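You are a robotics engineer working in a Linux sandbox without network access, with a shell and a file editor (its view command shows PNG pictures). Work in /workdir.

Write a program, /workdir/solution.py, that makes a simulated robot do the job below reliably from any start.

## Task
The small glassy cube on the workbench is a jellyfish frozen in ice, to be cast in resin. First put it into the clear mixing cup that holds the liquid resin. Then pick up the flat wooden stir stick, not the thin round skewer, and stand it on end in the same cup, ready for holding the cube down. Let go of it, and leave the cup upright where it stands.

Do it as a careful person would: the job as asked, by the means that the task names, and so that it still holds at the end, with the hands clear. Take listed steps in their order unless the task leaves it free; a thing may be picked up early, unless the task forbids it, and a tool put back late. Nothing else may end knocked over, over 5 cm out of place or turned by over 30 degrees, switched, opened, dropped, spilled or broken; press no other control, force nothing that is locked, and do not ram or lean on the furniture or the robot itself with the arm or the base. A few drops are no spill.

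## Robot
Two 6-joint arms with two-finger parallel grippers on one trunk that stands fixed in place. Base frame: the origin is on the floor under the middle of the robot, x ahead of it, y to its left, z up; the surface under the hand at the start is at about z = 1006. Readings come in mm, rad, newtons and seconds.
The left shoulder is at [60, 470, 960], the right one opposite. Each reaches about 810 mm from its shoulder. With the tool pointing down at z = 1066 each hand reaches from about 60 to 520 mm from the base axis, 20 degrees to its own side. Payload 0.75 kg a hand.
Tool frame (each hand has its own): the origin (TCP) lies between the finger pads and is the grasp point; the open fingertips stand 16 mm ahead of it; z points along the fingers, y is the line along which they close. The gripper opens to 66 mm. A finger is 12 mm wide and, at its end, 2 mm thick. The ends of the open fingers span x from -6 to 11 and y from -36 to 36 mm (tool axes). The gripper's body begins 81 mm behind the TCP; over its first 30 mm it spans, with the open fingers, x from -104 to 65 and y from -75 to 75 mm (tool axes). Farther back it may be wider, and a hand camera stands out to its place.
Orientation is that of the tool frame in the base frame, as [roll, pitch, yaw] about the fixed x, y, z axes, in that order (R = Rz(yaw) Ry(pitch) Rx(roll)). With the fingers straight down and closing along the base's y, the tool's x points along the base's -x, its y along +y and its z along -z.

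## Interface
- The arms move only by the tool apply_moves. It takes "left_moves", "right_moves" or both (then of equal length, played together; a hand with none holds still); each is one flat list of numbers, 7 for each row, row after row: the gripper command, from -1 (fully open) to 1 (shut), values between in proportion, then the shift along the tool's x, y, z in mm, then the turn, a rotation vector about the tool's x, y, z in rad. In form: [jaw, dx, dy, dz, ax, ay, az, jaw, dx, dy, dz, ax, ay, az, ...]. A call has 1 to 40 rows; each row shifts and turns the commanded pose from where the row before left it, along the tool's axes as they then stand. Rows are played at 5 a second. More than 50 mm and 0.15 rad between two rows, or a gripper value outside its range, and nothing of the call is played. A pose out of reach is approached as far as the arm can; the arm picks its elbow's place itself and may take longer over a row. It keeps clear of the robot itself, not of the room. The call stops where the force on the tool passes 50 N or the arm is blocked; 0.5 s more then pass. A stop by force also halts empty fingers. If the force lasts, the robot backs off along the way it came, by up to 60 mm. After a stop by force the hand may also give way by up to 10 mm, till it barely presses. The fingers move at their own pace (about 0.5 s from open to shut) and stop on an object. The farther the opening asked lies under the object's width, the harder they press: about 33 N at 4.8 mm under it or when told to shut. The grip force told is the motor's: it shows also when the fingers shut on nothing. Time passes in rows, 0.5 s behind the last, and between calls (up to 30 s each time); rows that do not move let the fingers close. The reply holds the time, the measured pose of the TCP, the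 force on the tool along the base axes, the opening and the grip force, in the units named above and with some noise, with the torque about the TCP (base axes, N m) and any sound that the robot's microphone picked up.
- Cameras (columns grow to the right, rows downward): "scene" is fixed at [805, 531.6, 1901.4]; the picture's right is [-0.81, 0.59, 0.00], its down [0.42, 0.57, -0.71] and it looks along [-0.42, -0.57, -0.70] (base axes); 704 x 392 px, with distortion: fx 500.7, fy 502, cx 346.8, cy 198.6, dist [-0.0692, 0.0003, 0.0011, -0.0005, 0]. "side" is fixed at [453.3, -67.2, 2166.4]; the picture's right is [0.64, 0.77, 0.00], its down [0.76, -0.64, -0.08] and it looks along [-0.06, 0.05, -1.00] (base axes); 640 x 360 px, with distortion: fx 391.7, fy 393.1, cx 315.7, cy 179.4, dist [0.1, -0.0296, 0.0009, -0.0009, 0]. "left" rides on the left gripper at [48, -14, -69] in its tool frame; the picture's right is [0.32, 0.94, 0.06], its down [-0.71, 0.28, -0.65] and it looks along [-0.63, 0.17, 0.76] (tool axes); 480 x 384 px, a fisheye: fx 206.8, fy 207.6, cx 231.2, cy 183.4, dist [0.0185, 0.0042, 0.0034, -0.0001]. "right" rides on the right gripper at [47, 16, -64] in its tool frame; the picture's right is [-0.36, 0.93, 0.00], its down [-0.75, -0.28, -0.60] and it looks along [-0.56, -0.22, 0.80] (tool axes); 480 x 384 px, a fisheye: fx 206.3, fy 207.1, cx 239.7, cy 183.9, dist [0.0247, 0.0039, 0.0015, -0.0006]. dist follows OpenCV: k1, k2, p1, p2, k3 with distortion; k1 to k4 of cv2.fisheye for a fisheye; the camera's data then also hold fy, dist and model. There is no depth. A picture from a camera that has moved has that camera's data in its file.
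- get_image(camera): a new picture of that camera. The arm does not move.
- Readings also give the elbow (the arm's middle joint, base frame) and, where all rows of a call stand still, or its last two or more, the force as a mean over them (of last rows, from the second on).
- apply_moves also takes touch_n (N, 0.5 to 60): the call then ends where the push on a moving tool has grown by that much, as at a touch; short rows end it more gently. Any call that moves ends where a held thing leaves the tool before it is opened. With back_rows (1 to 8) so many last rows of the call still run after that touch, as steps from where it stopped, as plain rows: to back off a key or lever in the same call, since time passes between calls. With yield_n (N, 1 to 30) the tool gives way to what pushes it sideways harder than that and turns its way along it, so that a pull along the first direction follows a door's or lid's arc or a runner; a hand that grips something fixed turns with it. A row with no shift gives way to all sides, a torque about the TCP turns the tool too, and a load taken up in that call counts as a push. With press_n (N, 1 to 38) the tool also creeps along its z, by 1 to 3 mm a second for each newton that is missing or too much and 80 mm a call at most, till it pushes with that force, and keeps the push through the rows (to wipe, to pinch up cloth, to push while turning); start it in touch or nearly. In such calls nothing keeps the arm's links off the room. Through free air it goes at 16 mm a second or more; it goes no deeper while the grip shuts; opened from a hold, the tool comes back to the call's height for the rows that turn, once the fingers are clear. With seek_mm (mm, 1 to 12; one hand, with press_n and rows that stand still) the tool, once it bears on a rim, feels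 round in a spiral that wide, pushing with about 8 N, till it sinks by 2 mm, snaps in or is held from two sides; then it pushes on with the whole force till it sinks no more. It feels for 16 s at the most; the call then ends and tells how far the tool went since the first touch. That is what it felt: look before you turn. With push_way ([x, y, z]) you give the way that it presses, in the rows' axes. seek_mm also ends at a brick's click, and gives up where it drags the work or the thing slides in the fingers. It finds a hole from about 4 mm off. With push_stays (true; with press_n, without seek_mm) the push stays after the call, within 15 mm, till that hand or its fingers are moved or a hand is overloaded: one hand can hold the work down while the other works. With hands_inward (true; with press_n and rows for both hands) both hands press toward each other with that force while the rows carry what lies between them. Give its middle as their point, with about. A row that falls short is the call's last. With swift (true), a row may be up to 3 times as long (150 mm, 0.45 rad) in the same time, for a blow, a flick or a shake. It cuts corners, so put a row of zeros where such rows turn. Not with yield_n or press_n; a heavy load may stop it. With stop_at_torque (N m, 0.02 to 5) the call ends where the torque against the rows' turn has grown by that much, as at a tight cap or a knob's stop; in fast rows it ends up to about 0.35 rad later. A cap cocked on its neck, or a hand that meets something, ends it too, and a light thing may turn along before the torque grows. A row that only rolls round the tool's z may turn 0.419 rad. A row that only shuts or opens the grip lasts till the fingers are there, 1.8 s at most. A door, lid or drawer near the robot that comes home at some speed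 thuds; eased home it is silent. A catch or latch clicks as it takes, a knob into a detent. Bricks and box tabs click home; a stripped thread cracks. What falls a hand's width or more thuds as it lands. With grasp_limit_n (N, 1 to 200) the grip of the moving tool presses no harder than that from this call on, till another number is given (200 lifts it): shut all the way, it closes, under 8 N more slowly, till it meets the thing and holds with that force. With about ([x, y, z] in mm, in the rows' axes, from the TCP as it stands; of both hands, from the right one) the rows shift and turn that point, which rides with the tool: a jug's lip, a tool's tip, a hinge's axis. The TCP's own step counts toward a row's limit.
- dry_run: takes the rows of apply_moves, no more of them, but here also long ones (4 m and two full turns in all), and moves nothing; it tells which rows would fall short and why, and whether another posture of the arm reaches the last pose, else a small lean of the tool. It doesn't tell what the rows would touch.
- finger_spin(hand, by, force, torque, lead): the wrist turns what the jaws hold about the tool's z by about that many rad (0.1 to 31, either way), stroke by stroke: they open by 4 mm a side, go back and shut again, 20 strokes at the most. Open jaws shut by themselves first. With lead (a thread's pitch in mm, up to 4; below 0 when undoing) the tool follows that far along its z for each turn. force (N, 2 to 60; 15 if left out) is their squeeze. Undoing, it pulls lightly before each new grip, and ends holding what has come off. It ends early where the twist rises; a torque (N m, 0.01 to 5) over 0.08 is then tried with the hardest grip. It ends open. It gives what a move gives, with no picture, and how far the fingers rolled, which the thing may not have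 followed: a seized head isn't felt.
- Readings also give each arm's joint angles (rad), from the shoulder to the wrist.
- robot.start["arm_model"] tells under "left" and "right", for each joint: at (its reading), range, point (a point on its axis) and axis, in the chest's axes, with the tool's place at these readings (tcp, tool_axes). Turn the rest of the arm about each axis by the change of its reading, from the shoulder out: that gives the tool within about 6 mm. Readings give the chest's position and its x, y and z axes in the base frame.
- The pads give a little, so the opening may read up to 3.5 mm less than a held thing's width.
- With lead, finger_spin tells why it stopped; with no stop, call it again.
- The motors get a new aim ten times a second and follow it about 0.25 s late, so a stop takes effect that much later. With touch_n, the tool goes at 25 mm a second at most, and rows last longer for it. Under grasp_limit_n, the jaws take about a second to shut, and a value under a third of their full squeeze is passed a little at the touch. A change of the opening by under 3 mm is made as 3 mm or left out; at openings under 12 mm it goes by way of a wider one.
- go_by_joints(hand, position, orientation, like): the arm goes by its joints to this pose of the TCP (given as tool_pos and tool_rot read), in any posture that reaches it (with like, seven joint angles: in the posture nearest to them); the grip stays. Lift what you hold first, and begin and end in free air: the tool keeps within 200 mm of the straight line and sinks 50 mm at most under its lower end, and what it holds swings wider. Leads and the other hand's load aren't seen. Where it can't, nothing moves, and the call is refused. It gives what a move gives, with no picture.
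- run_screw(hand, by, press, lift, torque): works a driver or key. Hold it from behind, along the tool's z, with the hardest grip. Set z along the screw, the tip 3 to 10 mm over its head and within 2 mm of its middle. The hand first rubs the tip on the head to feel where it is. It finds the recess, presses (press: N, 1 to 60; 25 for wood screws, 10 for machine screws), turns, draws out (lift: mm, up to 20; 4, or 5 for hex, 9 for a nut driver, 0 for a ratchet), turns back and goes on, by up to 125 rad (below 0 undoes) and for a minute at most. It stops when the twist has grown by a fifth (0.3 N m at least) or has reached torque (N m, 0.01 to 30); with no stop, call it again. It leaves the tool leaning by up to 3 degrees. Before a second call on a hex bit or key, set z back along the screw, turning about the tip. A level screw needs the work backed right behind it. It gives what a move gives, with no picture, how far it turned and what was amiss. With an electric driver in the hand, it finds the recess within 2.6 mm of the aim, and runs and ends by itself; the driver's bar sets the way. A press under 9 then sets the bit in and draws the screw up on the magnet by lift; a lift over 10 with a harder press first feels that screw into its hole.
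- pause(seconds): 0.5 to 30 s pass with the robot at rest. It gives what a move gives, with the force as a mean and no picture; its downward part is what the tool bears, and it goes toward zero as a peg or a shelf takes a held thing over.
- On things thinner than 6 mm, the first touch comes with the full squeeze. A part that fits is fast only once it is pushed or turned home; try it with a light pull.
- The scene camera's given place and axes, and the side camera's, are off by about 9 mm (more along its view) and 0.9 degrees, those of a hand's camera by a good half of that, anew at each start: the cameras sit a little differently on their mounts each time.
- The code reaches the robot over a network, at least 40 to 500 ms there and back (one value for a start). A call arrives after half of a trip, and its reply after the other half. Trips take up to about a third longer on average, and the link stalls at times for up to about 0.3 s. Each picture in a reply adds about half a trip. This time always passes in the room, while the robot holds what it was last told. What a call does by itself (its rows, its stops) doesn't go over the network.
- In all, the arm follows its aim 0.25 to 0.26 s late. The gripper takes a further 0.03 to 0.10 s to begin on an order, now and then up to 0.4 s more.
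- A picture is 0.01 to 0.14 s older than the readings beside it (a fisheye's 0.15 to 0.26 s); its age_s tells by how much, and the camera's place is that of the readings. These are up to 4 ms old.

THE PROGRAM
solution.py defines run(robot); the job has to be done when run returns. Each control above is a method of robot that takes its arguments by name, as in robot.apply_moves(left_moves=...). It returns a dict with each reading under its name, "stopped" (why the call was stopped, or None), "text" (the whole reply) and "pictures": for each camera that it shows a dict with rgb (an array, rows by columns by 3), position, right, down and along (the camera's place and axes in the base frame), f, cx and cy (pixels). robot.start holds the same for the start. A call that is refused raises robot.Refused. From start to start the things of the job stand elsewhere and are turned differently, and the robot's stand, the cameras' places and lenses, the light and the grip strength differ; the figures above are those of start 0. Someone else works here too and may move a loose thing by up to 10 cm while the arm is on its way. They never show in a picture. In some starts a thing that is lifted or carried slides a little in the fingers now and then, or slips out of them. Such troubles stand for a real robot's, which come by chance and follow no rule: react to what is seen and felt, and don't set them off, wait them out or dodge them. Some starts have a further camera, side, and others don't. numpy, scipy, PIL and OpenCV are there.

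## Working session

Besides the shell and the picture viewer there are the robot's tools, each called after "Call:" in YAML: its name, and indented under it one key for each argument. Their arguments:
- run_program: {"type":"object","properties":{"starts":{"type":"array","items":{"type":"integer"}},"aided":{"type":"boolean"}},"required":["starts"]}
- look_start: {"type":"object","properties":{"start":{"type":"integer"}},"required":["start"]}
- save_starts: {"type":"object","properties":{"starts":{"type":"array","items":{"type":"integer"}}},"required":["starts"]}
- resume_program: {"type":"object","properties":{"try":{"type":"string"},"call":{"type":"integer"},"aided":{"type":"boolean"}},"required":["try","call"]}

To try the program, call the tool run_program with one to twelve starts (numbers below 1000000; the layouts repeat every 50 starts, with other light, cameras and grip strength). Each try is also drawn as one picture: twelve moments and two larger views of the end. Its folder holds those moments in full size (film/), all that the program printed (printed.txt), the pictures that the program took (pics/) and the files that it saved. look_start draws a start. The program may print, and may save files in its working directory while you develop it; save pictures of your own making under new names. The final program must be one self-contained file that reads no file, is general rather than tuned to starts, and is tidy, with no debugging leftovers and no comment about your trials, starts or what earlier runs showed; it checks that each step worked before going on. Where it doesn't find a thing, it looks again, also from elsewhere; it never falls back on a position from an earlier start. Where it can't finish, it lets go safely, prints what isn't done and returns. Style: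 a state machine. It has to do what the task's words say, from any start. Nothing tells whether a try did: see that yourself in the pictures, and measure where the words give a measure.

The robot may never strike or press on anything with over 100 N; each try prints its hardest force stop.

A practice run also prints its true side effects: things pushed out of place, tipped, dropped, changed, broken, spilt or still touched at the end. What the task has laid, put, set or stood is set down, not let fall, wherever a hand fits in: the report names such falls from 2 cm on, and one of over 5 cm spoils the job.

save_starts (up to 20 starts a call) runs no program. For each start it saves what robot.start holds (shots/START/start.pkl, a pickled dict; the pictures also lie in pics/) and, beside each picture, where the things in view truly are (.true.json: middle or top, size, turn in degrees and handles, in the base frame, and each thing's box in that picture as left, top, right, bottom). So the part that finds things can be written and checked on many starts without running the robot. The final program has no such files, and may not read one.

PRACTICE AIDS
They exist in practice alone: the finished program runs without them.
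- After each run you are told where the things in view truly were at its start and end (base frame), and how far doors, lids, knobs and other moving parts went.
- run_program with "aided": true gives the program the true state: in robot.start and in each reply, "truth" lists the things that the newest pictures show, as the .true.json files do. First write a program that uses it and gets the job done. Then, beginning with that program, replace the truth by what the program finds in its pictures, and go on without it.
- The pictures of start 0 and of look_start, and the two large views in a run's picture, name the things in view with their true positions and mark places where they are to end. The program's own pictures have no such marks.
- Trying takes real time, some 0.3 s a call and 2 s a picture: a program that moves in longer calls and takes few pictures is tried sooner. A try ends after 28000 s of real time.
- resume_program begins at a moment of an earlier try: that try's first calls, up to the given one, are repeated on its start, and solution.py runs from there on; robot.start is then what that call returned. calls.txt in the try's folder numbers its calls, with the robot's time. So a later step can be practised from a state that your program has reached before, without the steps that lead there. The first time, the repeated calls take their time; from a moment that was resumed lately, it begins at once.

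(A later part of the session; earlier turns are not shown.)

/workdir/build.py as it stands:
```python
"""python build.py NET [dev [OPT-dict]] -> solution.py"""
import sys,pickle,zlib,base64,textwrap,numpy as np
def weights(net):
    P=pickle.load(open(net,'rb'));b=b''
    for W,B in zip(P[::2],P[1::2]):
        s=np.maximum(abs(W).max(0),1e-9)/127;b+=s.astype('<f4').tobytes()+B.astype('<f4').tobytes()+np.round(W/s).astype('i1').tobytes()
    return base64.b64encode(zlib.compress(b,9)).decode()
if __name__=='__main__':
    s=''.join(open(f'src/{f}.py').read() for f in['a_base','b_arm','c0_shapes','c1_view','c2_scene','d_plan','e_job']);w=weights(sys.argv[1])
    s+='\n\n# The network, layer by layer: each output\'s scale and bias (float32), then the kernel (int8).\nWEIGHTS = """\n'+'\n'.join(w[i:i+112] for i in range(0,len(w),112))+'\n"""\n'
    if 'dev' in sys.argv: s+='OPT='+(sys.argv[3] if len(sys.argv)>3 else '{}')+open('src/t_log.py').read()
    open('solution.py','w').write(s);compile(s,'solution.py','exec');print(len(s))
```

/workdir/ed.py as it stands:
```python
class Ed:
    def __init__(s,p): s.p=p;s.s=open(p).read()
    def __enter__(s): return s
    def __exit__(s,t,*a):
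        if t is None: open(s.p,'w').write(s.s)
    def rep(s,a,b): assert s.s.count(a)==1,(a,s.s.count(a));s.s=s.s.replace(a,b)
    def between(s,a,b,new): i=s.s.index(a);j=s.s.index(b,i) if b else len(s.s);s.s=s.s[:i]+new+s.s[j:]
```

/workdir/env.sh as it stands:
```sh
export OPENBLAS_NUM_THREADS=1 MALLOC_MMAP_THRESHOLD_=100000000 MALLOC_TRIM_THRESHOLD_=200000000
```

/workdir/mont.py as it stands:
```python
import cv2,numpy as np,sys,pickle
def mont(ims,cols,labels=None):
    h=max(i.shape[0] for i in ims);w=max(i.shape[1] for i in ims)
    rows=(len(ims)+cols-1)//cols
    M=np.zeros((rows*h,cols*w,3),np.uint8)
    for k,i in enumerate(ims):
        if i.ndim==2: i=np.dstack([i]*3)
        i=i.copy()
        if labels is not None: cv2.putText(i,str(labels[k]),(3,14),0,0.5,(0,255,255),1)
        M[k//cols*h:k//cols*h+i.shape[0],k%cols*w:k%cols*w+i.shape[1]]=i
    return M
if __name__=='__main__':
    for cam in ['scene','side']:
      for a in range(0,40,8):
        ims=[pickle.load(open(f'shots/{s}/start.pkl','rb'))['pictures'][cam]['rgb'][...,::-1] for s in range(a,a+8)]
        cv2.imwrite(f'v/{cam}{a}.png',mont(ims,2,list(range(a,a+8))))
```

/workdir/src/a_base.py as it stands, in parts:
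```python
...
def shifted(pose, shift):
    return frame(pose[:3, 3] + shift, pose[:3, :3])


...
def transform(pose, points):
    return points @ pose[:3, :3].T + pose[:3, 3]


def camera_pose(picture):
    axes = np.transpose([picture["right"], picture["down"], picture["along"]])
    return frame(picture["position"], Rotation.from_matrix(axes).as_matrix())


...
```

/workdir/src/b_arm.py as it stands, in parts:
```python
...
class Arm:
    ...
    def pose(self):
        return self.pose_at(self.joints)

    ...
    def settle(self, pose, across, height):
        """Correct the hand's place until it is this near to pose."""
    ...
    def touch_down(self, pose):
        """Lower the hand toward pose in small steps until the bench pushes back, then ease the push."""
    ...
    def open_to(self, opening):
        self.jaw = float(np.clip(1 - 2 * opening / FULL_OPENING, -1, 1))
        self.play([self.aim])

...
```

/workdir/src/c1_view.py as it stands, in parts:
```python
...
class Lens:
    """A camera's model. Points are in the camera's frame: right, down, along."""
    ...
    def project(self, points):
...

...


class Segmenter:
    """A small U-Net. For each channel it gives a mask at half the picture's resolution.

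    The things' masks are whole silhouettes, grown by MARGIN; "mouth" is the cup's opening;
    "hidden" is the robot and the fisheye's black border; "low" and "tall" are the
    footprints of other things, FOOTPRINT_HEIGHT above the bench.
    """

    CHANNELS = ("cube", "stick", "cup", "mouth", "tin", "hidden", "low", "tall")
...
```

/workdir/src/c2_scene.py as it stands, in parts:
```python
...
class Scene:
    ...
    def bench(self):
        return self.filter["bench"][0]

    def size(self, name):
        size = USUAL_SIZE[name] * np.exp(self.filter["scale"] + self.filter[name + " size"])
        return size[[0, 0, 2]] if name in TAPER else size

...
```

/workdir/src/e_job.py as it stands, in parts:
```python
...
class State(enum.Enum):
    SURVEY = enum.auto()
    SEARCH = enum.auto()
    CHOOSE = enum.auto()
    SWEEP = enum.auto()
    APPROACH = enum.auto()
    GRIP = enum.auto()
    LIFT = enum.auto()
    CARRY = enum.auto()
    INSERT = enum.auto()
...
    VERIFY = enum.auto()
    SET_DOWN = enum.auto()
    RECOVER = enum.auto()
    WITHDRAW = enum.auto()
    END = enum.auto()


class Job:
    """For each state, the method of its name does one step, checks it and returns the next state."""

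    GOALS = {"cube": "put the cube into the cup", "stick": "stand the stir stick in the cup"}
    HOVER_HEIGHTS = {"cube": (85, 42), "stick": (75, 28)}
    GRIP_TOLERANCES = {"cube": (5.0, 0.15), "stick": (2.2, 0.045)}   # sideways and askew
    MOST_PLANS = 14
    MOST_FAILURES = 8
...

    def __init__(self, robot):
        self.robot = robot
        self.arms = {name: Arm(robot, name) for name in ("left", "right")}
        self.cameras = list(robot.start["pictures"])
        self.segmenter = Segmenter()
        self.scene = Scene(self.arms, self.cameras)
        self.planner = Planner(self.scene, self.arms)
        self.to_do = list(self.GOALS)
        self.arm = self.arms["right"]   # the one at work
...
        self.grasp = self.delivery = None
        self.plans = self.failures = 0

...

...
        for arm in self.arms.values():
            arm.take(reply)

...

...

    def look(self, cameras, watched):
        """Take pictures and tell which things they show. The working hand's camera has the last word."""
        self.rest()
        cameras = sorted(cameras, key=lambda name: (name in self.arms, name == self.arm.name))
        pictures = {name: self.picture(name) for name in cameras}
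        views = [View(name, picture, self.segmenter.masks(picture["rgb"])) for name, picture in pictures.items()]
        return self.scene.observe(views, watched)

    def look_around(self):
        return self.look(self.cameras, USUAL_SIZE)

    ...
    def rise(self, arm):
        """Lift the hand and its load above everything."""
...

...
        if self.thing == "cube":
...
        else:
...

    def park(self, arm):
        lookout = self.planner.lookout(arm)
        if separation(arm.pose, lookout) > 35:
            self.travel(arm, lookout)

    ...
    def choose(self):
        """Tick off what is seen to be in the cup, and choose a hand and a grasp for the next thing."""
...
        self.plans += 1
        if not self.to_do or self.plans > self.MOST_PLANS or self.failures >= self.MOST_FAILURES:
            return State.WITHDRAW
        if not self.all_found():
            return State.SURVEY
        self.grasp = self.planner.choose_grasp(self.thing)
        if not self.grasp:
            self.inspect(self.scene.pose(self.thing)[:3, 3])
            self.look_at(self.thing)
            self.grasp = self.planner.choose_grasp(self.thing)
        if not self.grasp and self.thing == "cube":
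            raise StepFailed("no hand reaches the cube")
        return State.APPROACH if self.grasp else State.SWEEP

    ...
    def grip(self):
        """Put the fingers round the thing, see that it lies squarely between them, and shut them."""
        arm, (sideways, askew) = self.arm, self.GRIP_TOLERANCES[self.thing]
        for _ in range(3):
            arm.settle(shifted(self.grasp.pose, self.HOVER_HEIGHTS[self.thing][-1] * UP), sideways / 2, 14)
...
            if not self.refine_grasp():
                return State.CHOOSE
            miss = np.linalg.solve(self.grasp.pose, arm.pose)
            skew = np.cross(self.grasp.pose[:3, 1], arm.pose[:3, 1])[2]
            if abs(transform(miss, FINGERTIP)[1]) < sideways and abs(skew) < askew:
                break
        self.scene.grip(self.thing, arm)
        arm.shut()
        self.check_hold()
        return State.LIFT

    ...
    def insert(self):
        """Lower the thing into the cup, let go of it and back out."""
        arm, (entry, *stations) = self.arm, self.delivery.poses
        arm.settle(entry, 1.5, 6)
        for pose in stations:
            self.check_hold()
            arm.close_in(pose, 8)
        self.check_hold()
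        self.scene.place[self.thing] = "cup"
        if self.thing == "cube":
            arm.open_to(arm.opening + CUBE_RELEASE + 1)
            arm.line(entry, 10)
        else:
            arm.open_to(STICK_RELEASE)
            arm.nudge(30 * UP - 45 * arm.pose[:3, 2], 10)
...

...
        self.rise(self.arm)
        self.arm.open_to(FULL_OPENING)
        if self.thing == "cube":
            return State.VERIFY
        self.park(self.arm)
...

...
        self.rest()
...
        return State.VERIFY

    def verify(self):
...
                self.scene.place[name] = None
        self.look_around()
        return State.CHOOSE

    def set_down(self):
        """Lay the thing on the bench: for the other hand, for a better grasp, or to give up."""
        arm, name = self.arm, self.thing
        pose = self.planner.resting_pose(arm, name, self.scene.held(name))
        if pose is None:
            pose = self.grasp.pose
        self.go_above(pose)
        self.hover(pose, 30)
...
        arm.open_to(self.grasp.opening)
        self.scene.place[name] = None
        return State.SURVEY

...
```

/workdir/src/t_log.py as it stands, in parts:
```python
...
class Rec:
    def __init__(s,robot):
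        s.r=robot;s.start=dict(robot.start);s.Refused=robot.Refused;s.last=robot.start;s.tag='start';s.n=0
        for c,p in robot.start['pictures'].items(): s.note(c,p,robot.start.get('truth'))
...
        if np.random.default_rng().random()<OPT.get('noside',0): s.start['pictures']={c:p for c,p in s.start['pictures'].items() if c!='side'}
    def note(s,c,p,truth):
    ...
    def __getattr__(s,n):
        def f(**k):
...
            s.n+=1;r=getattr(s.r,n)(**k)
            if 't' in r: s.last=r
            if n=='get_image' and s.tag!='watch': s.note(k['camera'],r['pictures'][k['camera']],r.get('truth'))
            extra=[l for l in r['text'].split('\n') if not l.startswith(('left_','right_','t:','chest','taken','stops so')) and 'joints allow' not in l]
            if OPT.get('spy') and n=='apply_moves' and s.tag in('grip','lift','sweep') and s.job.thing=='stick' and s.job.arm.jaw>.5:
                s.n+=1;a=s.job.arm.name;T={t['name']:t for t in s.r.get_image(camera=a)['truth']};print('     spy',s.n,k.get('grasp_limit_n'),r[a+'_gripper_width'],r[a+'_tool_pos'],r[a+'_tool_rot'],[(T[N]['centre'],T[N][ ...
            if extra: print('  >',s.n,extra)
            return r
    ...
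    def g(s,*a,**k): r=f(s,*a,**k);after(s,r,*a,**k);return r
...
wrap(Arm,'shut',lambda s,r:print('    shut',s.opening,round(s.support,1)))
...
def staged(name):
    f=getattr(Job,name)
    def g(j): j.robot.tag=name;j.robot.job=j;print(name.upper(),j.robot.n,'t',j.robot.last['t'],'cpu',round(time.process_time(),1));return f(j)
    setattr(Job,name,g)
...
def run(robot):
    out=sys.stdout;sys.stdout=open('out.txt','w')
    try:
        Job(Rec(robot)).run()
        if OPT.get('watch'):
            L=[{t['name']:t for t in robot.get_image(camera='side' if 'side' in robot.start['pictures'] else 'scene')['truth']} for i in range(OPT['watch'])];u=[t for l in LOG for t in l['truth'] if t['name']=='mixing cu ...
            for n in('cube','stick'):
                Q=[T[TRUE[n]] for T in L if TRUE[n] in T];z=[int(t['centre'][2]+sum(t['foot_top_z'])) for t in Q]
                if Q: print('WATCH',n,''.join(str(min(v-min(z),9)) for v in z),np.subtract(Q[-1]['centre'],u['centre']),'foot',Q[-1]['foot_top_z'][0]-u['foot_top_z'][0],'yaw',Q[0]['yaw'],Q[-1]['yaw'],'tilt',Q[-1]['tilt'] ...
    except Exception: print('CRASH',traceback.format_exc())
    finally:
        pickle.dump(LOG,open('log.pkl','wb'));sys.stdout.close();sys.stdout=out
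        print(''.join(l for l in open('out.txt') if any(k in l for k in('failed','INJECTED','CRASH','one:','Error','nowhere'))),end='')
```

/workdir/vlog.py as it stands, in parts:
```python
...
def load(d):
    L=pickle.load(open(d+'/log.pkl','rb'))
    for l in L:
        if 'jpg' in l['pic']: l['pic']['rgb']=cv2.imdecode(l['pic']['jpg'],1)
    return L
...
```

```bash
cd /workdir && . ./env.sh && python - <<'E'
from ed import Ed
with Ed('src/e_job.py') as e:
    e.rep('''    VERIFY = enum.auto()
''','''    RETREAT = enum.auto()
    WATCH = enum.auto()
    VERIFY = enum.auto()
''')
    e.rep('''    MOST_FAILURES = 8
''','''    MOST_FAILURES = 8
    CALM_TIME = 15.0        # s without a change, after which the cup's contents count as at rest
    LONGEST_WATCH = 300.0   # s
''')
    e.rep('''        self.to_do = list(self.GOALS)
        self.arm = self.arms["right"]   # the one at work
''','''        self.to_do = list(self.GOALS)
        self.arm = self.arms["right"]   # the one at work
        self.time = robot.start["t"]
''')
    e.rep('''    def rest(self):
        reply = self.robot.pause(seconds=0.5)
''','''    def rest(self, seconds=0.5):
        reply = self.robot.pause(seconds=seconds)
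        self.time = reply["t"]
''')
    e.rep('''    def look(self, cameras, watched):''','''    def picture(self, camera):
        return self.robot.get_image(camera=camera)["pictures"][camera]

    def cup_picture(self, camera):
        """The part of a fixed camera's picture that shows the cup, grey and smoothed."""
        picture = self.picture(camera)
        corners = transform(self.scene.pose("cup"), 1.2 * SHAPES["cup"] * self.scene.size("cup"))
        pixels = Lens(picture).project(transform(np.linalg.inv(camera_pose(picture)), corners))
        patch = cv2.getRectSubPix(np.float32(picture["rgb"].mean(2)), np.int32(np.ptp(pixels, axis=0)),
                                  pixels.mean(0))
        return cv2.GaussianBlur(patch, (0, 0), 1.0)

    def look(self, cameras, watched):''')
    e.rep('''{name: self.robot.get_image(camera=name)["pictures"][name] for name in cameras}''','''{name: self.picture(name) for name in cameras}''')
    e.rep('''    def park(self, arm):''','''    def lower(self, pose):
        """Bring the hand down to pose; for the flat stick, until it feels the bench."""
        if self.thing == "cube":
            self.arm.settle(pose, 2, 3)
        else:
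            self.arm.touch_down(pose)

    def park(self, arm):''')
    e.rep('''            if self.thing == "cube":
                arm.settle(self.grasp.pose, 2, 3)
            else:
                arm.touch_down(self.grasp.pose)
''','''            self.lower(self.grasp.pose)
''')
    e.rep('''        while self.to_do and self.scene.place[self.thing] == "cup":
            self.to_do.pop(0)
''','''        self.to_do = [name for name in self.GOALS if self.scene.place[name] != "cup"]
''')
    e.between('''        return State.VERIFY

    def verify(self):''','''    def set_down(self):''','''        return State.RETREAT

    def retreat(self):
        """Take the hand out of the way."""
        self.rise(self.arm)
        self.arm.open_to(FULL_OPENING)
        if self.thing == "cube":
            return State.VERIFY
        self.park(self.arm)
        return State.WATCH

    def watch(self):
        """The stick leans on the floating cube and may set it bobbing: wait until both are at rest."""
        cameras = [name for name in self.cameras if name not in self.arms]
        before = [self.cup_picture(camera) for camera in cameras]
        first = last_change = self.time
        while self.time < min(last_change + self.CALM_TIME, first + self.LONGEST_WATCH):
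            self.rest(2.0)
            now = [self.cup_picture(camera) for camera in cameras]
            if any(map(differ, before, now)):
                last_change = self.time
            before = now
        return State.VERIFY

    def verify(self):
        """Find anew what should be in the cup, be it there or elsewhere."""
        for name in self.GOALS:
            if self.scene.place[name] == "cup":
                self.scene.place[name] = None
        self.look_around()
        return State.CHOOSE

''')
    e.rep('''        arm.touch_down(pose)
        arm.open_to(self.grasp.opening)''','''        self.lower(shifted(pose, -2 * UP))
        arm.open_to(self.grasp.opening)''')
    e.rep('''== "cup":
            return State.VERIFY''','''== "cup":
            return State.RETREAT''')
    e.rep('''        cameras = [name for name in self.cameras if name not in self.arms]
''','''        self.rest()
        cameras = [name for name in self.cameras if name not in self.arms]
''')
with Ed('src/c1_view.py') as e:
    e.rep('''class Segmenter:''','''def differ(first, second):
    """Whether two grey pictures differ by more than their grain."""
    change = first - second
    usual, large = np.percentile(np.abs(change - np.median(change)), [50, 99.5])
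    return large > 6 * usual + 0.7


class Segmenter:''')
with Ed('src/t_log.py') as e:
    e.rep('''def staged(name):''','''_differ=differ
def differ(a,b):
    c=a-b;u,l=np.percentile(np.abs(c-np.median(c)),[50,99.5]);print(f' {l:.1f}/{u:.2f}',end='!'*int(_differ(a,b)));return _differ(a,b)
def staged(name):''')
    e.rep("if n=='get_image': s.note","if n=='get_image' and s.tag!='watch': s.note")
    e.rep("""            s.n+=1;r=getattr(s.r,n)(**k)
""","""            if s.drop and n=='apply_moves' and s.tag==s.drop[1] and s.job.thing==s.drop[0] and s.job.arm.jaw>.9:
                s.drop[2]-=1
                if s.drop[2]<0:
                    key=s.job.arm.name+'_moves';R=np.reshape(k[key],(-1,7));i=int(len(R)*s.drop[3]);J=1-2*(s.job.arm.opening+9)/66
                    k[key]=[float(v) for v in np.vstack([R[:i],[[J,0,0,0,0,0,0]]*3,R[i:]]).ravel()];print('INJECTED drop',s.drop,s.n);s.drop=None
            s.n+=1;r=getattr(s.r,n)(**k)
""")
    e.rep("""        if np.random.default_rng().random()<OPT""","""        D=OPT.get('drop');g=np.random.default_rng();s.drop=D and[*D[g.integers(len(D))],g.random()]
        if np.random.default_rng().random()<OPT""")
    e.rep("'failed','CRASH'","'failed','INJECTED','CRASH'")
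E
python build.py nets/r2.pkl dev "dict(noside=1,watch=6)"
```

```text
338152
```

Call:
run_program:
  starts: [273,203,204,205,206,207,209,210,212,213,214,215]
  aided: true

```text
start 273: the program ran to its end; ended at 259 s after 177 calls; force stops 0; side effects: none; picture: runs/027_start273/film.png
truly, at the start (base frame, mm): jellyfish ice cube middle [549.0, 120.0, 937.0], turned 94.0 degrees; mixing cup middle [623.0, -113.0, 983.0], turned 76.0 degrees; stir stick middle [453.0, -281.0, 919.0], turned -108.0 degrees; stick tin middle [395.0, -276.0, 974.0], turned -77.0 degrees; sanding block middle [434.0, -611.0, 930.0], turned -75.0 degrees; sanding block middle [536.0, -487.0, 930.0], turned -118.0 degrees; tongs middle [588.0, -352.0, 933.0], turned -66.0 degrees; hard felt polishing block middle [580.0, -624.0, 932.0], turned -86.0 degrees
truly, at the end (base frame, mm): jellyfish ice cube middle [638.0, -112.0, 991.0], turned -85.0 degrees; mixing cup middle [623.0, -113.0, 983.0], turned 76.0 degrees; stir stick middle [593.0, -118.0, 1020.0], turned -129.0 degrees; stick tin middle [395.0, -276.0, 974.0], turned -77.0 degrees; sanding block middle [536.0, -487.0, 930.0], turned -118.0 degrees; tongs middle [588.0, -352.0, 933.0], turned -66.0 degrees; sanding block middle [434.0, -611.0, 930.0], turned -75.0 degrees
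truly, parts that move: kitchen scale tare button slides from 0 (shut) to 2 (open) mm: -0 at the start, -0 to -0 on the way, -0 at the end
Done: put the cube into the cup
Done: stand the stir stick in the cup

start 203: the program ran to its end; ended at 211 s after 163 calls; force stops 0; side effects: none; picture: runs/027_start203/film.png
truly, at the start (base frame, mm): jellyfish ice cube middle [550.0, 49.0, 1006.0], turned 40.0 degrees; mixing cup middle [491.0, -140.0, 1051.0], turned -99.0 degrees; stir stick middle [475.0, -298.0, 988.0], turned -97.0 degrees; stick tin middle [424.0, -297.0, 1043.0], turned -90.0 degrees; sanding block middle [498.0, -446.0, 1001.0], turned -97.0 degrees; sanding block middle [480.0, -609.0, 1001.0], turned -88.0 degrees; hard felt polishing block middle [562.0, -557.0, 1003.0], turned -71.0 degrees; tongs middle [618.0, -358.0, 1001.0], turned -58.0 degrees; bamboo skewer middle [616.0, -245.0, 988.0], turned -23.0 degrees
truly, at the end (base frame, mm): jellyfish ice cube middle [504.0, -134.0, 1062.0], turned -65.0 degrees; mixing cup middle [491.0, -140.0, 1051.0], turned -99.0 degrees; stir stick middle [463.0, -153.0, 1088.0], turned -147.0 degrees; stick tin middle [421.0, -297.0, 1043.0], turned -90.0 degrees; sanding block middle [498.0, -446.0, 1001.0], turned -97.0 degrees; sanding block middle [480.0, -609.0, 1001.0], turned -88.0 degrees; tongs middle [618.0, -358.0, 1001.0], turned -58.0 degrees
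truly, parts that move: kitchen scale tare button slides from 0 (shut) to 2 (open) mm: -0 at the start, -0 to -0 on the way, -0 at the end
Done: put the cube into the cup
Done: stand the stir stick in the cup

start 204: the program ran to its end; ended at 199 s after 144 calls; force stops 0; side effects: none; picture: runs/027_start204/film.png
truly, at the start (base frame, mm): jellyfish ice cube middle [348.0, 191.0, 893.0], turned 43.0 degrees; mixing cup middle [457.0, 103.0, 939.0], turned -100.0 degrees; stir stick middle [450.0, -95.0, 875.0], turned -107.0 degrees; sanding block middle [447.0, -439.0, 886.0], turned -55.0 degrees; hard felt polishing block middle [546.0, -395.0, 888.0], turned -86.0 degrees; vent valve middle [550.0, -722.0, 1025.0], turned to 0.0 degrees (shut 0.0, open 90.0); stick tin middle [382.0, -87.0, 931.0], turned -92.0 degrees; sanding block middle [510.0, -235.0, 886.0], turned -58.0 degrees; vacuum chamber lid middle [676.0, -625.0, 1035.0], turned to -0.0 degrees (shut 0.0, open 105.0); pump valve middle [552.0, -806.0, 1025.0], turned to 0.0 degrees (shut 0.0, open 90.0)
truly, at the end (base frame, mm): mixing cup middle [458.0, 102.0, 939.0], turned -101.0 degrees; stir stick middle [432.0, 84.0, 977.0], turned -149.0 degrees; sanding block middle [447.0, -439.0, 886.0], turned -55.0 degrees; stick tin middle [382.0, -87.0, 931.0], turned -92.0 degrees; sanding block middle [510.0, -235.0, 886.0], turned -58.0 degrees; hard felt polishing block middle [546.0, -395.0, 888.0], turned -86.0 degrees
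truly, parts that move: vent valve turns from 0 (shut) to 90 (open) degrees: 0 at the start, 0 to 0 on the way, 0 at the end; vacuum chamber lid turns from 0 (shut) to 105 (open) degrees: -0 at the start, -0 to -0 on the way, -0 at the end; pump valve turns from 0 (shut) to 90 (open) degrees: 0 at the start, 0 to 0 on the way, 0 at the end
Done: put the cube into the cup
Done: stand the stir stick in the cup

start 205: the program ran to its end; ended at 171 s after 142 calls; force stops 0; side effects: none; picture: runs/027_start205/film.png
truly, at the start (base frame, mm): jellyfish ice cube middle [410.0, 192.0, 929.0], turned 47.0 degrees; mixing cup middle [550.0, 116.0, 971.0], turned 47.0 degrees; stir stick middle [496.0, -158.0, 912.0], turned -178.0 degrees; kitchen scale tare button middle [607.0, 431.0, 929.0], slid to -0.0 (shut 0.0, open 2.0); ice cube mould middle [541.0, 687.0, 935.0], turned -46.0 degrees; measuring beaker middle [494.0, 750.0, 944.0], turned -94.0 degrees; sanding block middle [626.0, -366.0, 924.0], turned -36.0 degrees; spare mixing cup middle [640.0, 331.0, 974.0], turned -80.0 degrees; kitchen scale middle [649.0, 519.0, 919.0], turned -58.0 degrees
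truly, at the end (base frame, mm): jellyfish ice cube middle [557.0, 121.0, 988.0], turned 38.0 degrees; mixing cup middle [550.0, 116.0, 971.0], turned 47.0 degrees; stir stick middle [528.0, 101.0, 1003.0], turned -137.0 degrees; spare mixing cup middle [640.0, 331.0, 974.0], turned -80.0 degrees
truly, parts that move: kitchen scale tare button slides from 0 (shut) to 2 (open) mm: -0 at the start, -0 to -0 on the way, -0 at the end
Done: put the cube into the cup
Done: stand the stir stick in the cup

start 206: the program ran to its end; ended at 240 s after 160 calls; force stops 0; side effects: none; picture: runs/027_start206/film.png
truly, at the start (base frame, mm): jellyfish ice cube middle [376.0, -123.0, 1036.0], turned 129.0 degrees; mixing cup middle [628.0, -209.0, 1083.0], turned 84.0 degrees; stir stick middle [456.0, -433.0, 1018.0], turned -98.0 degrees; stick tin middle [401.0, -413.0, 1074.0], turned -80.0 degrees; sanding block middle [536.0, -626.0, 1031.0], turned -113.0 degrees; sanding block middle [427.0, -746.0, 1031.0], turned -127.0 degrees; bamboo skewer middle [614.0, -350.0, 1018.0], turned -3.0 degrees; tongs middle [647.0, -515.0, 1031.0], turned 0.0 degrees; hard felt polishing block middle [610.0, -703.0, 1033.0], turned -123.0 degrees
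truly, at the end (base frame, mm): mixing cup middle [628.0, -209.0, 1083.0], turned 84.0 degrees; stir stick middle [596.0, -212.0, 1119.0], turned -131.0 degrees; stick tin middle [401.0, -413.0, 1074.0], turned -80.0 degrees; bamboo skewer middle [614.0, -350.0, 1018.0], turned -3.0 degrees
Done: put the cube into the cup
Done: stand the stir stick in the cup

start 207: the program ran to its end; ended at 220 s after 146 calls; force stops 0; side effects: none; picture: runs/027_start207/film.png
truly, at the start (base frame, mm): jellyfish ice cube middle [378.0, 176.0, 1000.0], turned 122.0 degrees; mixing cup middle [441.0, -11.0, 1046.0], turned -88.0 degrees; stir stick middle [466.0, -204.0, 982.0], turned -86.0 degrees; sanding block middle [494.0, -431.0, 994.0], turned -126.0 degrees; kitchen scale tare button middle [548.0, 471.0, 1000.0], slid to -0.0 (shut 0.0, open 2.0); stick tin middle [402.0, -211.0, 1038.0], turned -107.0 degrees; sanding block middle [551.0, -546.0, 994.0], turned -36.0 degrees; kitchen scale middle [641.0, 524.0, 989.0], turned -93.0 degrees; tongs middle [604.0, -236.0, 996.0], turned -53.0 degrees; hard felt polishing block middle [693.0, -452.0, 997.0], turned -119.0 degrees; ice cube mould middle [613.0, 724.0, 1006.0], turned -97.0 degrees; spare mixing cup middle [700.0, 349.0, 1049.0], turned -12.0 degrees; blue dye bottle cap middle [640.0, 191.0, 1093.0], turned -71.0 degrees
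truly, at the end (base frame, mm): jellyfish ice cube middle [455.0, -4.0, 1052.0], turned 68.0 degrees; mixing cup middle [441.0, -11.0, 1046.0], turned -88.0 degrees; stir stick middle [416.0, -30.0, 1084.0], turned -142.0 degrees; stick tin middle [402.0, -211.0, 1038.0], turned -107.0 degrees; sanding block middle [494.0, -431.0, 994.0], turned -126.0 degrees; kitchen scale tare button middle [548.0, 471.0, 1000.0], slid to -0.0 (shut 0.0, open 2.0); blue dye bottle cap middle [640.0, 191.0, 1093.0], turned -71.0 degrees; sanding block middle [551.0, -546.0, 994.0], turned -36.0 degrees
truly, parts that move: kitchen scale tare button slides from 0 (shut) to 2 (open) mm: -0 at the start, -0 to -0 on the way, -0 at the end
Done: put the cube into the cup
Done: stand the stir stick in the cup

start 209: the program ran to its end; ended at 295 s after 190 calls; force stops 0; side effects: none; picture: runs/027_start209/film.png
truly, at the start (base frame, mm): jellyfish ice cube middle [397.0, -201.0, 929.0], turned 114.0 degrees; mixing cup middle [716.0, -385.0, 975.0], turned -175.0 degrees; stir stick middle [430.0, -589.0, 911.0], turned 84.0 degrees
truly, at the end (base frame, mm): jellyfish ice cube middle [728.0, -377.0, 984.0], turned 123.0 degrees; mixing cup middle [716.0, -385.0, 975.0], turned -175.0 degrees; stir stick middle [689.0, -402.0, 1013.0], turned 170.0 degrees; stick tin middle [516.0, -608.0, 966.0], turned -51.0 degrees
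truly, parts that move: kitchen scale tare button slides from 0 (shut) to 2 (open) mm: -0 at the start, -0 to -0 on the way, -0 at the end; dial turns from 0 (shut) to 355 (open) degrees: 0 at the start, 0 to 0 on the way, 0 at the end
The stick is nowhere to be seen.
Done: put the cube into the cup
Not done: stand the stir stick in the cup

start 210: the program ran to its end; ended at 205 s after 145 calls; force stops 0; side effects: none; picture: runs/027_start210/film.png
truly, at the start (base frame, mm): jellyfish ice cube middle [421.0, 173.0, 932.0], turned -122.0 degrees; mixing cup middle [437.0, -1.0, 978.0], turned -71.0 degrees; stir stick middle [451.0, -190.0, 914.0], turned -101.0 degrees; sanding block middle [480.0, -374.0, 926.0], turned -45.0 degrees; sanding block middle [552.0, -481.0, 926.0], turned -48.0 degrees; stick tin middle [383.0, -189.0, 970.0], turned -53.0 degrees; kitchen scale tare button middle [613.0, 526.0, 932.0], slid to -0.0 (shut 0.0, open 2.0); hard felt polishing block middle [641.0, -408.0, 928.0], turned -147.0 degrees; spare mixing cup middle [681.0, 348.0, 976.0], turned -27.0 degrees
truly, at the end (base frame, mm): jellyfish ice cube middle [452.0, 0.0, 988.0], turned -166.0 degrees; mixing cup middle [438.0, -3.0, 978.0], turned -75.0 degrees; stir stick middle [406.0, -6.0, 1015.0], turned -132.0 degrees; stick tin middle [383.0, -189.0, 970.0], turned -53.0 degrees; sanding block middle [480.0, -374.0, 926.0], turned -45.0 degrees; sanding block middle [552.0, -481.0, 926.0], turned -48.0 degrees
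truly, parts that move: kitchen scale tare button slides from 0 (shut) to 2 (open) mm: -0 at the start, -0 to -0 on the way, -0 at the end
Done: put the cube into the cup
Done: stand the stir stick in the cup

start 212: the program ran to its end; ended at 197 s after 167 calls; force stops 0; side effects: none; picture: runs/027_start212/film.png
truly, at the start (base frame, mm): jellyfish ice cube middle [504.0, 199.0, 833.0], turned -123.0 degrees; mixing cup middle [564.0, -66.0, 874.0], turned -16.0 degrees; stir stick middle [583.0, -241.0, 817.0], turned -96.0 degrees; stick tin middle [526.0, -251.0, 867.0], turned -69.0 degrees
truly, at the end (base frame, mm): jellyfish ice cube middle [578.0, -65.0, 892.0], turned -172.0 degrees; mixing cup middle [565.0, -67.0, 874.0], turned -16.0 degrees; stir stick middle [539.0, -67.0, 905.0], turned -141.0 degrees; stick tin middle [526.0, -251.0, 867.0], turned -69.0 degrees; kitchen scale tare button middle [581.0, 279.0, 833.0], slid to -0.0 (shut 0.0, open 2.0); measuring beaker middle [519.0, 569.0, 845.0], turned -7.0 degrees
truly, parts that move: kitchen scale tare button slides from 0 (shut) to 2 (open) mm: -0 at the start, -0 to -0 on the way, -0 at the end; resin pump slides from 0 (shut) to 25 (open) mm: -0 at the start, -0 to -0 on the way, -0 at the end; curing box drawer slides from 0 (shut) to 117 (open) mm: 0 at the start, 0 to 0 on the way, 0 at the end
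Done: put the cube into the cup
Done: stand the stir stick in the cup

start 213: the program ran to its end; ended at 215 s after 151 calls; force stops 0; side effects: none; picture: runs/027_start213/film.png
truly, at the start (base frame, mm): jellyfish ice cube middle [388.0, 229.0, 898.0], turned -148.0 degrees; mixing cup middle [623.0, 85.0, 945.0], turned -43.0 degrees; stir stick middle [500.0, -130.0, 880.0], turned -93.0 degrees; sanding block middle [537.0, -430.0, 891.0], turned -97.0 degrees; kitchen scale tare button middle [576.0, 570.0, 899.0], slid to -0.0 (shut 0.0, open 2.0); blue dye bottle cap middle [645.0, 328.0, 970.0], turned -105.0 degrees; stick tin middle [440.0, -146.0, 936.0], turned -62.0 degrees; spare mixing cup middle [676.0, 426.0, 940.0], turned -116.0 degrees; blue dye bottle middle [645.0, 328.0, 927.0], turned -105.0 degrees; sanding block middle [615.0, -303.0, 891.0], turned -123.0 degrees
truly, at the end (base frame, mm): jellyfish ice cube middle [631.0, 92.0, 953.0], turned 79.0 degrees; mixing cup middle [623.0, 85.0, 945.0], turned -43.0 degrees; stir stick middle [593.0, 66.0, 984.0], turned -146.0 degrees; stick tin middle [440.0, -146.0, 936.0], turned -62.0 degrees; sanding block middle [537.0, -430.0, 891.0], turned -97.0 degrees; blue dye bottle cap middle [645.0, 328.0, 970.0], turned -105.0 degrees
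truly, parts that move: kitchen scale tare button slides from 0 (shut) to 2 (open) mm: -0 at the start, -0 to -0 on the way, -0 at the end
Done: put the cube into the cup
Done: stand the stir stick in the cup

start 214: the program ran to its end; ended at 197 s after 150 calls; force stops 0; side effects: none; picture: runs/027_start214/film.png
truly, at the start (base frame, mm): jellyfish ice cube middle [358.0, 274.0, 931.0], turned 176.0 degrees; mixing cup middle [641.0, 74.0, 976.0], turned -113.0 degrees; stir stick middle [547.0, -93.0, 913.0], turned -99.0 degrees; sanding block middle [651.0, -427.0, 924.0], turned -133.0 degrees; sanding block middle [575.0, -227.0, 924.0], turned -33.0 degrees; kitchen scale tare button middle [678.0, 428.0, 931.0], slid to -0.0 (shut 0.0, open 2.0)
truly, at the end (base frame, mm): mixing cup middle [641.0, 74.0, 976.0], turned -113.0 degrees; stir stick middle [613.0, 61.0, 1013.0], turned -158.0 degrees; stick tin middle [482.0, -94.0, 968.0], turned -129.0 degrees; sanding block middle [575.0, -227.0, 924.0], turned -33.0 degrees
truly, parts that move: kitchen scale tare button slides from 0 (shut) to 2 (open) mm: -0 at the start, -0 to -0 on the way, -0 at the end
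Done: put the cube into the cup
Done: stand the stir stick in the cup

start 215: the program ran to its end; ended at 225 s after 141 calls; force stops 0; side effects: none; picture: runs/027_start215/film.png
truly, at the start (base frame, mm): jellyfish ice cube middle [432.0, 138.0, 834.0], turned 144.0 degrees; mixing cup middle [368.0, -76.0, 877.0], turned -87.0 degrees; stir stick middle [372.0, -267.0, 818.0], turned -110.0 degrees; stick tin middle [320.0, -247.0, 869.0], turned -88.0 degrees; kitchen scale tare button middle [520.0, 418.0, 834.0], slid to -0.0 (shut 0.0, open 2.0); kitchen scale middle [618.0, 432.0, 825.0], turned -114.0 degrees; bamboo skewer middle [515.0, -184.0, 817.0], turned -6.0 degrees; tongs middle [531.0, -269.0, 831.0], turned 13.0 degrees; sanding block middle [424.0, -395.0, 828.0], turned -140.0 degrees; ice cube mould middle [629.0, 605.0, 840.0], turned -53.0 degrees; measuring beaker middle [611.0, 695.0, 846.0], turned -71.0 degrees; distilled water bottle cap middle [728.0, 703.0, 1006.0], turned -61.0 degrees; spare mixing cup middle [673.0, 241.0, 873.0], turned -102.0 degrees
truly, at the end (base frame, mm): jellyfish ice cube middle [379.0, -69.0, 893.0], turned 126.0 degrees; mixing cup middle [368.0, -76.0, 877.0], turned -87.0 degrees; stir stick middle [346.0, -92.0, 909.0], turned -143.0 degrees; stick tin middle [320.0, -247.0, 869.0], turned -88.0 degrees; sanding block middle [424.0, -395.0, 828.0], turned -140.0 degrees; tongs middle [531.0, -269.0, 831.0], turned 13.0 degrees; sanding block middle [417.0, -565.0, 828.0], turned -87.0 degrees; bamboo skewer middle [515.0, -184.0, 817.0], turned -6.0 degrees; hard felt polishing block middle [552.0, -495.0, 829.0], turned -105.0 degrees
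truly, parts that move: kitchen scale tare button slides from 0 (shut) to 2 (open) mm: -0 at the start, -0 to -0 on the way, -0 at the end
Done: put the cube into the cup
Done: stand the stir stick in the cup
```

```bash
cd /workdir
sed -n '/^WATCH 1/,$p' runs/027_start209/out.txt | cut -c1-200; for f in runs/027*/out.txt; do echo $f; sed -n '/^WATCH [0-9]/,/look/p' $f | sed -n 2,4p | tr '\n' ' ' | cut -c1-400; echo; done
```

```text
WATCH 116 t 188.6 cpu 11.8
 4.3/1.08 4.2/1.08 4.4/1.06 4.0/1.04 4.1/0.96VERIFY 128 t 208.2 cpu 11.9
    in cup cube 2.32 bench 0.9
    in cup stick 0.97 bench 0.24
    look 132 38 cube:D+ cup:+878[-3.5  3.6 -1.7] stick:D- tin:+879[-2.2  2.5 -0.5]
CHOOSE 132 t 210.3 cpu 12.3
SURVEY 132 t 210.3 cpu 12.3
WITHDRAW 132 t 210.3 cpu 12.3
    in cup stick 0.97 bench 0.27
    look 136 41 cup:+878[-3.7  3.5 -1.4] stick:D- tin:+879[-2.1  2.7 -0.2]
SEARCH 136 t 214.2 cpu 12.7
    in cup stick 0.89 bench 0.97
    look 141 44 cup:+879[-3.5  4.3 -1.2] stick:D- tin:+87.[-2.   2.3 -0.1]
    in cup stick 0.97 bench 0.38
    look 147 47 cup:+888[-3.7  3.8 -0.9] stick:D- tin:+89.[-2.1  2.7  0.3]
    in cup stick 0.95 bench 0.51
    look 152 50 cup:+88.[-3.8  3.6 -0.9] stick:D- tin:+898[-2.2  2.7  0.4]
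    in cup stick 0.95 bench 0.22
    look 157 53 cup:+88.[-3.9  3.7 -0.7] stick:D- tin:+88.[-2.2  3.1  0.7]
    in cup stick 0.96 bench 0.41
    look 162 56 cup:+88.[-3.8  3.8 -0.6] stick:D- tin:+89.[-2.4  3.1  0.8]
    in cup stick 0.88 bench 0.29
    look 168 59 cup:+878[-3.6  3.6  0.2] stick:D- tin:+87.
    in cup stick 1.04 bench 0.97
    look 173 62 cup:+879[-3.8  3.6  0.7] stick:D- tin:+87.
    in cup stick 0.28 bench 0.3
    look 178 65 cup:+879[-3.6  2.4 -0. ] stick:D- tin:+879[-1.8  3.2  0.9]
    in cup stick 0.79 bench 0.22
    look 183 68 cup:+878[-3.4  2.1  0. ] stick:D- tin:+879[-2.5  2.4  0.8]
The stick is nowhere to be seen.
WITHDRAW 183 t 285.2 cpu 16.1
Done: put the cube into the cup
Not done: stand the stir stick in the cup
WATCH cube 000000 [12.  8.  9.] foot 54.0 yaw 123.0 123.0 tilt 3
WATCH stick 000000 [-27. -17.  38.] foot 7.0 yaw 170.0 170.0 tilt 113
runs/027_start203/out.txt
 2.3/0.48 2.0/0.49 2.0/0.45 2.0/0.49 2.0/0.48 2.0/0.47VERIFY 153 t 207.9 cpu 17.7     in cup cube 2.26 bench 0.84     in cup stick 2.71 bench 0.99 

runs/027_start204/out.txt
 1.3/0.30 2.3/0.35 1.2/0.30 1.3/0.30 1.4/0.30VERIFY 134 t 194.7 cpu 14.3     in cup cube 2.54 bench 0.98     in cup stick 2.16 bench 0.96 

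runs/027_start205/out.txt
 1.2/0.28 1.5/0.30 1.2/0.27 1.1/0.26 1.1/0.26 1.1/0.27VERIFY 132 t 168.6 cpu 12.0     in cup cube 2.32 bench 0.92     in cup stick 1.96 bench 1.0 

runs/027_start206/out.txt
 5.7/0.43! 9.1/0.43! 6.9/0.44! 6.1/0.42! 5.1/0.44! 8.0/0.44! 7.8/0.51! 8.6/0.44! 10.8/0.44! 8.1/0.40! 8.2/0.41! 1.4/0.32 1.4/0.33 1.4/0.33 1.5/0.34 1.5/0.33VERIFY 150 t 232.9 cpu 16.3     in cup cube 2.41 bench 0.87     in cup stick 2.16 bench 1.0 

runs/027_start207/out.txt
 1.0/0.26 1.6/0.27 1.2/0.27 1.1/0.25 1.2/0.26VERIFY 136 t 212.4 cpu 12.2     in cup cube 2.64 bench 0.86     in cup stick 2.83 bench 0.99 

runs/027_start209/out.txt
 4.3/1.08 4.2/1.08 4.4/1.06 4.0/1.04 4.1/0.96VERIFY 128 t 208.2 cpu 11.9     in cup cube 2.32 bench 0.9     in cup stick 0.97 bench 0.24 

runs/027_start210/out.txt
 2.8/0.41 2.4/0.42 3.1/0.45 2.5/0.40 2.5/0.39VERIFY 135 t 199.0 cpu 11.7     in cup cube 2.71 bench 0.94     in cup stick 2.48 bench 0.98 

runs/027_start212/out.txt
 9.4/0.85! 11.0/0.96! 7.1/0.95! 8.6/0.87! 2.9/0.68 2.9/0.71 3.0/0.67 2.8/0.68 2.9/0.69 3.0/0.74VERIFY 157 t 194.1 cpu 12.8     in cup cube 2.32 bench 0.92     in cup stick 2.06 bench 0.99 

runs/027_start213/out.txt
 1.1/0.25 3.1/0.28! 1.1/0.26 1.0/0.26 1.1/0.26 1.1/0.25 1.0/0.24VERIFY 141 t 208.9 cpu 15.1     in cup cube 2.06 bench 0.95     in cup stick 2.3 bench 0.98 

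runs/027_start214/out.txt
 4.7/1.09 4.4/1.05 4.6/1.07 5.0/1.07 4.8/1.13 4.6/1.11VERIFY 140 t 193.1 cpu 14.9     in cup cube 2.05 bench 0.83     in cup stick 2.64 bench 0.98 

runs/027_start215/out.txt
 2.5/0.65 2.7/0.64 2.9/0.68 2.8/0.67 2.6/0.65VERIFY 131 t 216.7 cpu 12.6     in cup cube 2.59 bench 0.91     in cup stick 2.73 bench 0.98 

runs/027_start273/out.txt
 3.7/0.49! 2.9/0.49 2.8/0.50 2.3/0.47 2.6/0.51 3.2/0.53VERIFY 167 t 253.8 cpu 25.7     in cup cube 2.25 bench 0.74     in cup stick 2.01 bench 1.23 
```

```bash
cd /workdir && . ./env.sh && cat vlog.py vnet.py; cat > when.py <<'E'
"""when.py RUNS... : at which looks things other than cube/stick moved"""
import pickle,sys,numpy as np
for d in sys.argv[1:]:
    L=pickle.load(open(d+'/log.pkl','rb'));last={}
    for i,l in enumerate(L):
        for t in l['truth'] or []:
            n=t['name']
            if n in('jellyfish ice cube','stir stick','sanding block') or 'size' not in t: continue
            v=np.r_[t['centre'],t['yaw']]
            if n in last and 0<abs(v-last[n][0]).max()<90: print(d[5:],n,last[n][1:],'->',(i,l['tag']),v-last[n][0])
            last[n]=(v,i,l['tag'])
E
python when.py runs/024* runs/027*
```

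```text
import sys,pickle,cv2
from mont import mont
def load(d):
    L=pickle.load(open(d+'/log.pkl','rb'))
    for l in L:
        if 'jpg' in l['pic']: l['pic']['rgb']=cv2.imdecode(l['pic']['jpg'],1)
    return L
if __name__=='__main__':
    L=load(sys.argv[1])
    cams=sys.argv[2].split(',')
    I=[(i,l) for i,l in enumerate(L) if l['cam'] in cams or cams==['all']]
    if len(sys.argv)>3: I=I[slice(*[int(x) if x else None for x in sys.argv[3].split(':')])]
    f=float(sys.argv[4]) if len(sys.argv)>4 else .75
    cv2.imwrite('v/log.png',mont([cv2.resize(l['pic']['rgb'][...,::-1],None,fx=f*480/l['pic']['rgb'].shape[1],fy=f*480/l['pic']['rgb'].shape[1],interpolation=cv2.INTER_AREA) for i,l in I],int(3.01/f),[f"{i} {l['tag']}" for i,l in I]))
"""python vnet.py NET|lab SRC i,j,k [scale]"""
from relabel import *
from mont import mont
def show(items,P=None,f=.73,cols=4,out='v/a.png'):
    ims=[]
    for r in items:
        p=picture(r);Y=net.predict(P,p['rgb']) if P else (lambda Y,W:Y/255*(W>0))(*labels(r,p));rgb=p['rgb']
        if r['cam'][0]=='s':
            u=Lens(p).project(transform(inv(r['pose']),np.mean([t['pose'][:3,3] for t in r['things'].values()],0)[None]))[0];x=int(np.clip(u[0]-240,0,rgb.shape[1]-480))//2;rgb=rgb[:384,2*x:2*x+480];Y=Y[:192,x:x+240]
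        ims.append(overlay(rgb,Y,None,f))
    cv2.imwrite(out,mont(ims,cols,[f"{r['start']}:{r['i']} {r['tag']}" for r in items]))
if __name__=='__main__':
    R=(fitted if sys.argv[1]=='lab' else load)(sys.argv[2]);f=float(sys.argv[4]) if len(sys.argv)>4 else 1
    show([R[int(i)] for i in sys.argv[3].split(',')],None if sys.argv[1]=='lab' else pickle.load(open(sys.argv[1],'rb')),f,int(3.01/f))
024_start202 stick tin (31, 'grip') -> (32, 'lift') [-4.  0.  0. -1.]
024_start230 stick tin (38, 'sweep') -> (39, 'sweep') [-1.  0.  0.  0.]
024_start230 stick tin (43, 'grip') -> (44, 'lift') [-3. -1.  0.  0.]
024_start232 stick tin (38, 'sweep') -> (39, 'sweep') [-7. -4.  0.  0.]
024_start232 stick tin (43, 'grip') -> (44, 'lift') [-2. -2.  0.  0.]
024_start234 stick tin (38, 'sweep') -> (39, 'sweep') [-14.   0.   0.   1.]
024_start238 stick tin (31, 'grip') -> (32, 'lift') [-1.  0.  0.  0.]
027_start203 stick tin (31, 'grip') -> (32, 'lift') [-3.  0.  0.  0.]
027_start204 mixing cup (19, 'carry') -> (20, 'verify') [ 1. -1.  0. -1.]
027_start204 bamboo skewer (26, 'grip') -> (27, 'lift') [1. 0. 0. 0.]
027_start210 mixing cup (35, 'carry') -> (36, 'verify') [ 1. -2.  0. -4.]
027_start212 mixing cup (19, 'carry') -> (20, 'verify') [ 1. -1.  0.  0.]
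```

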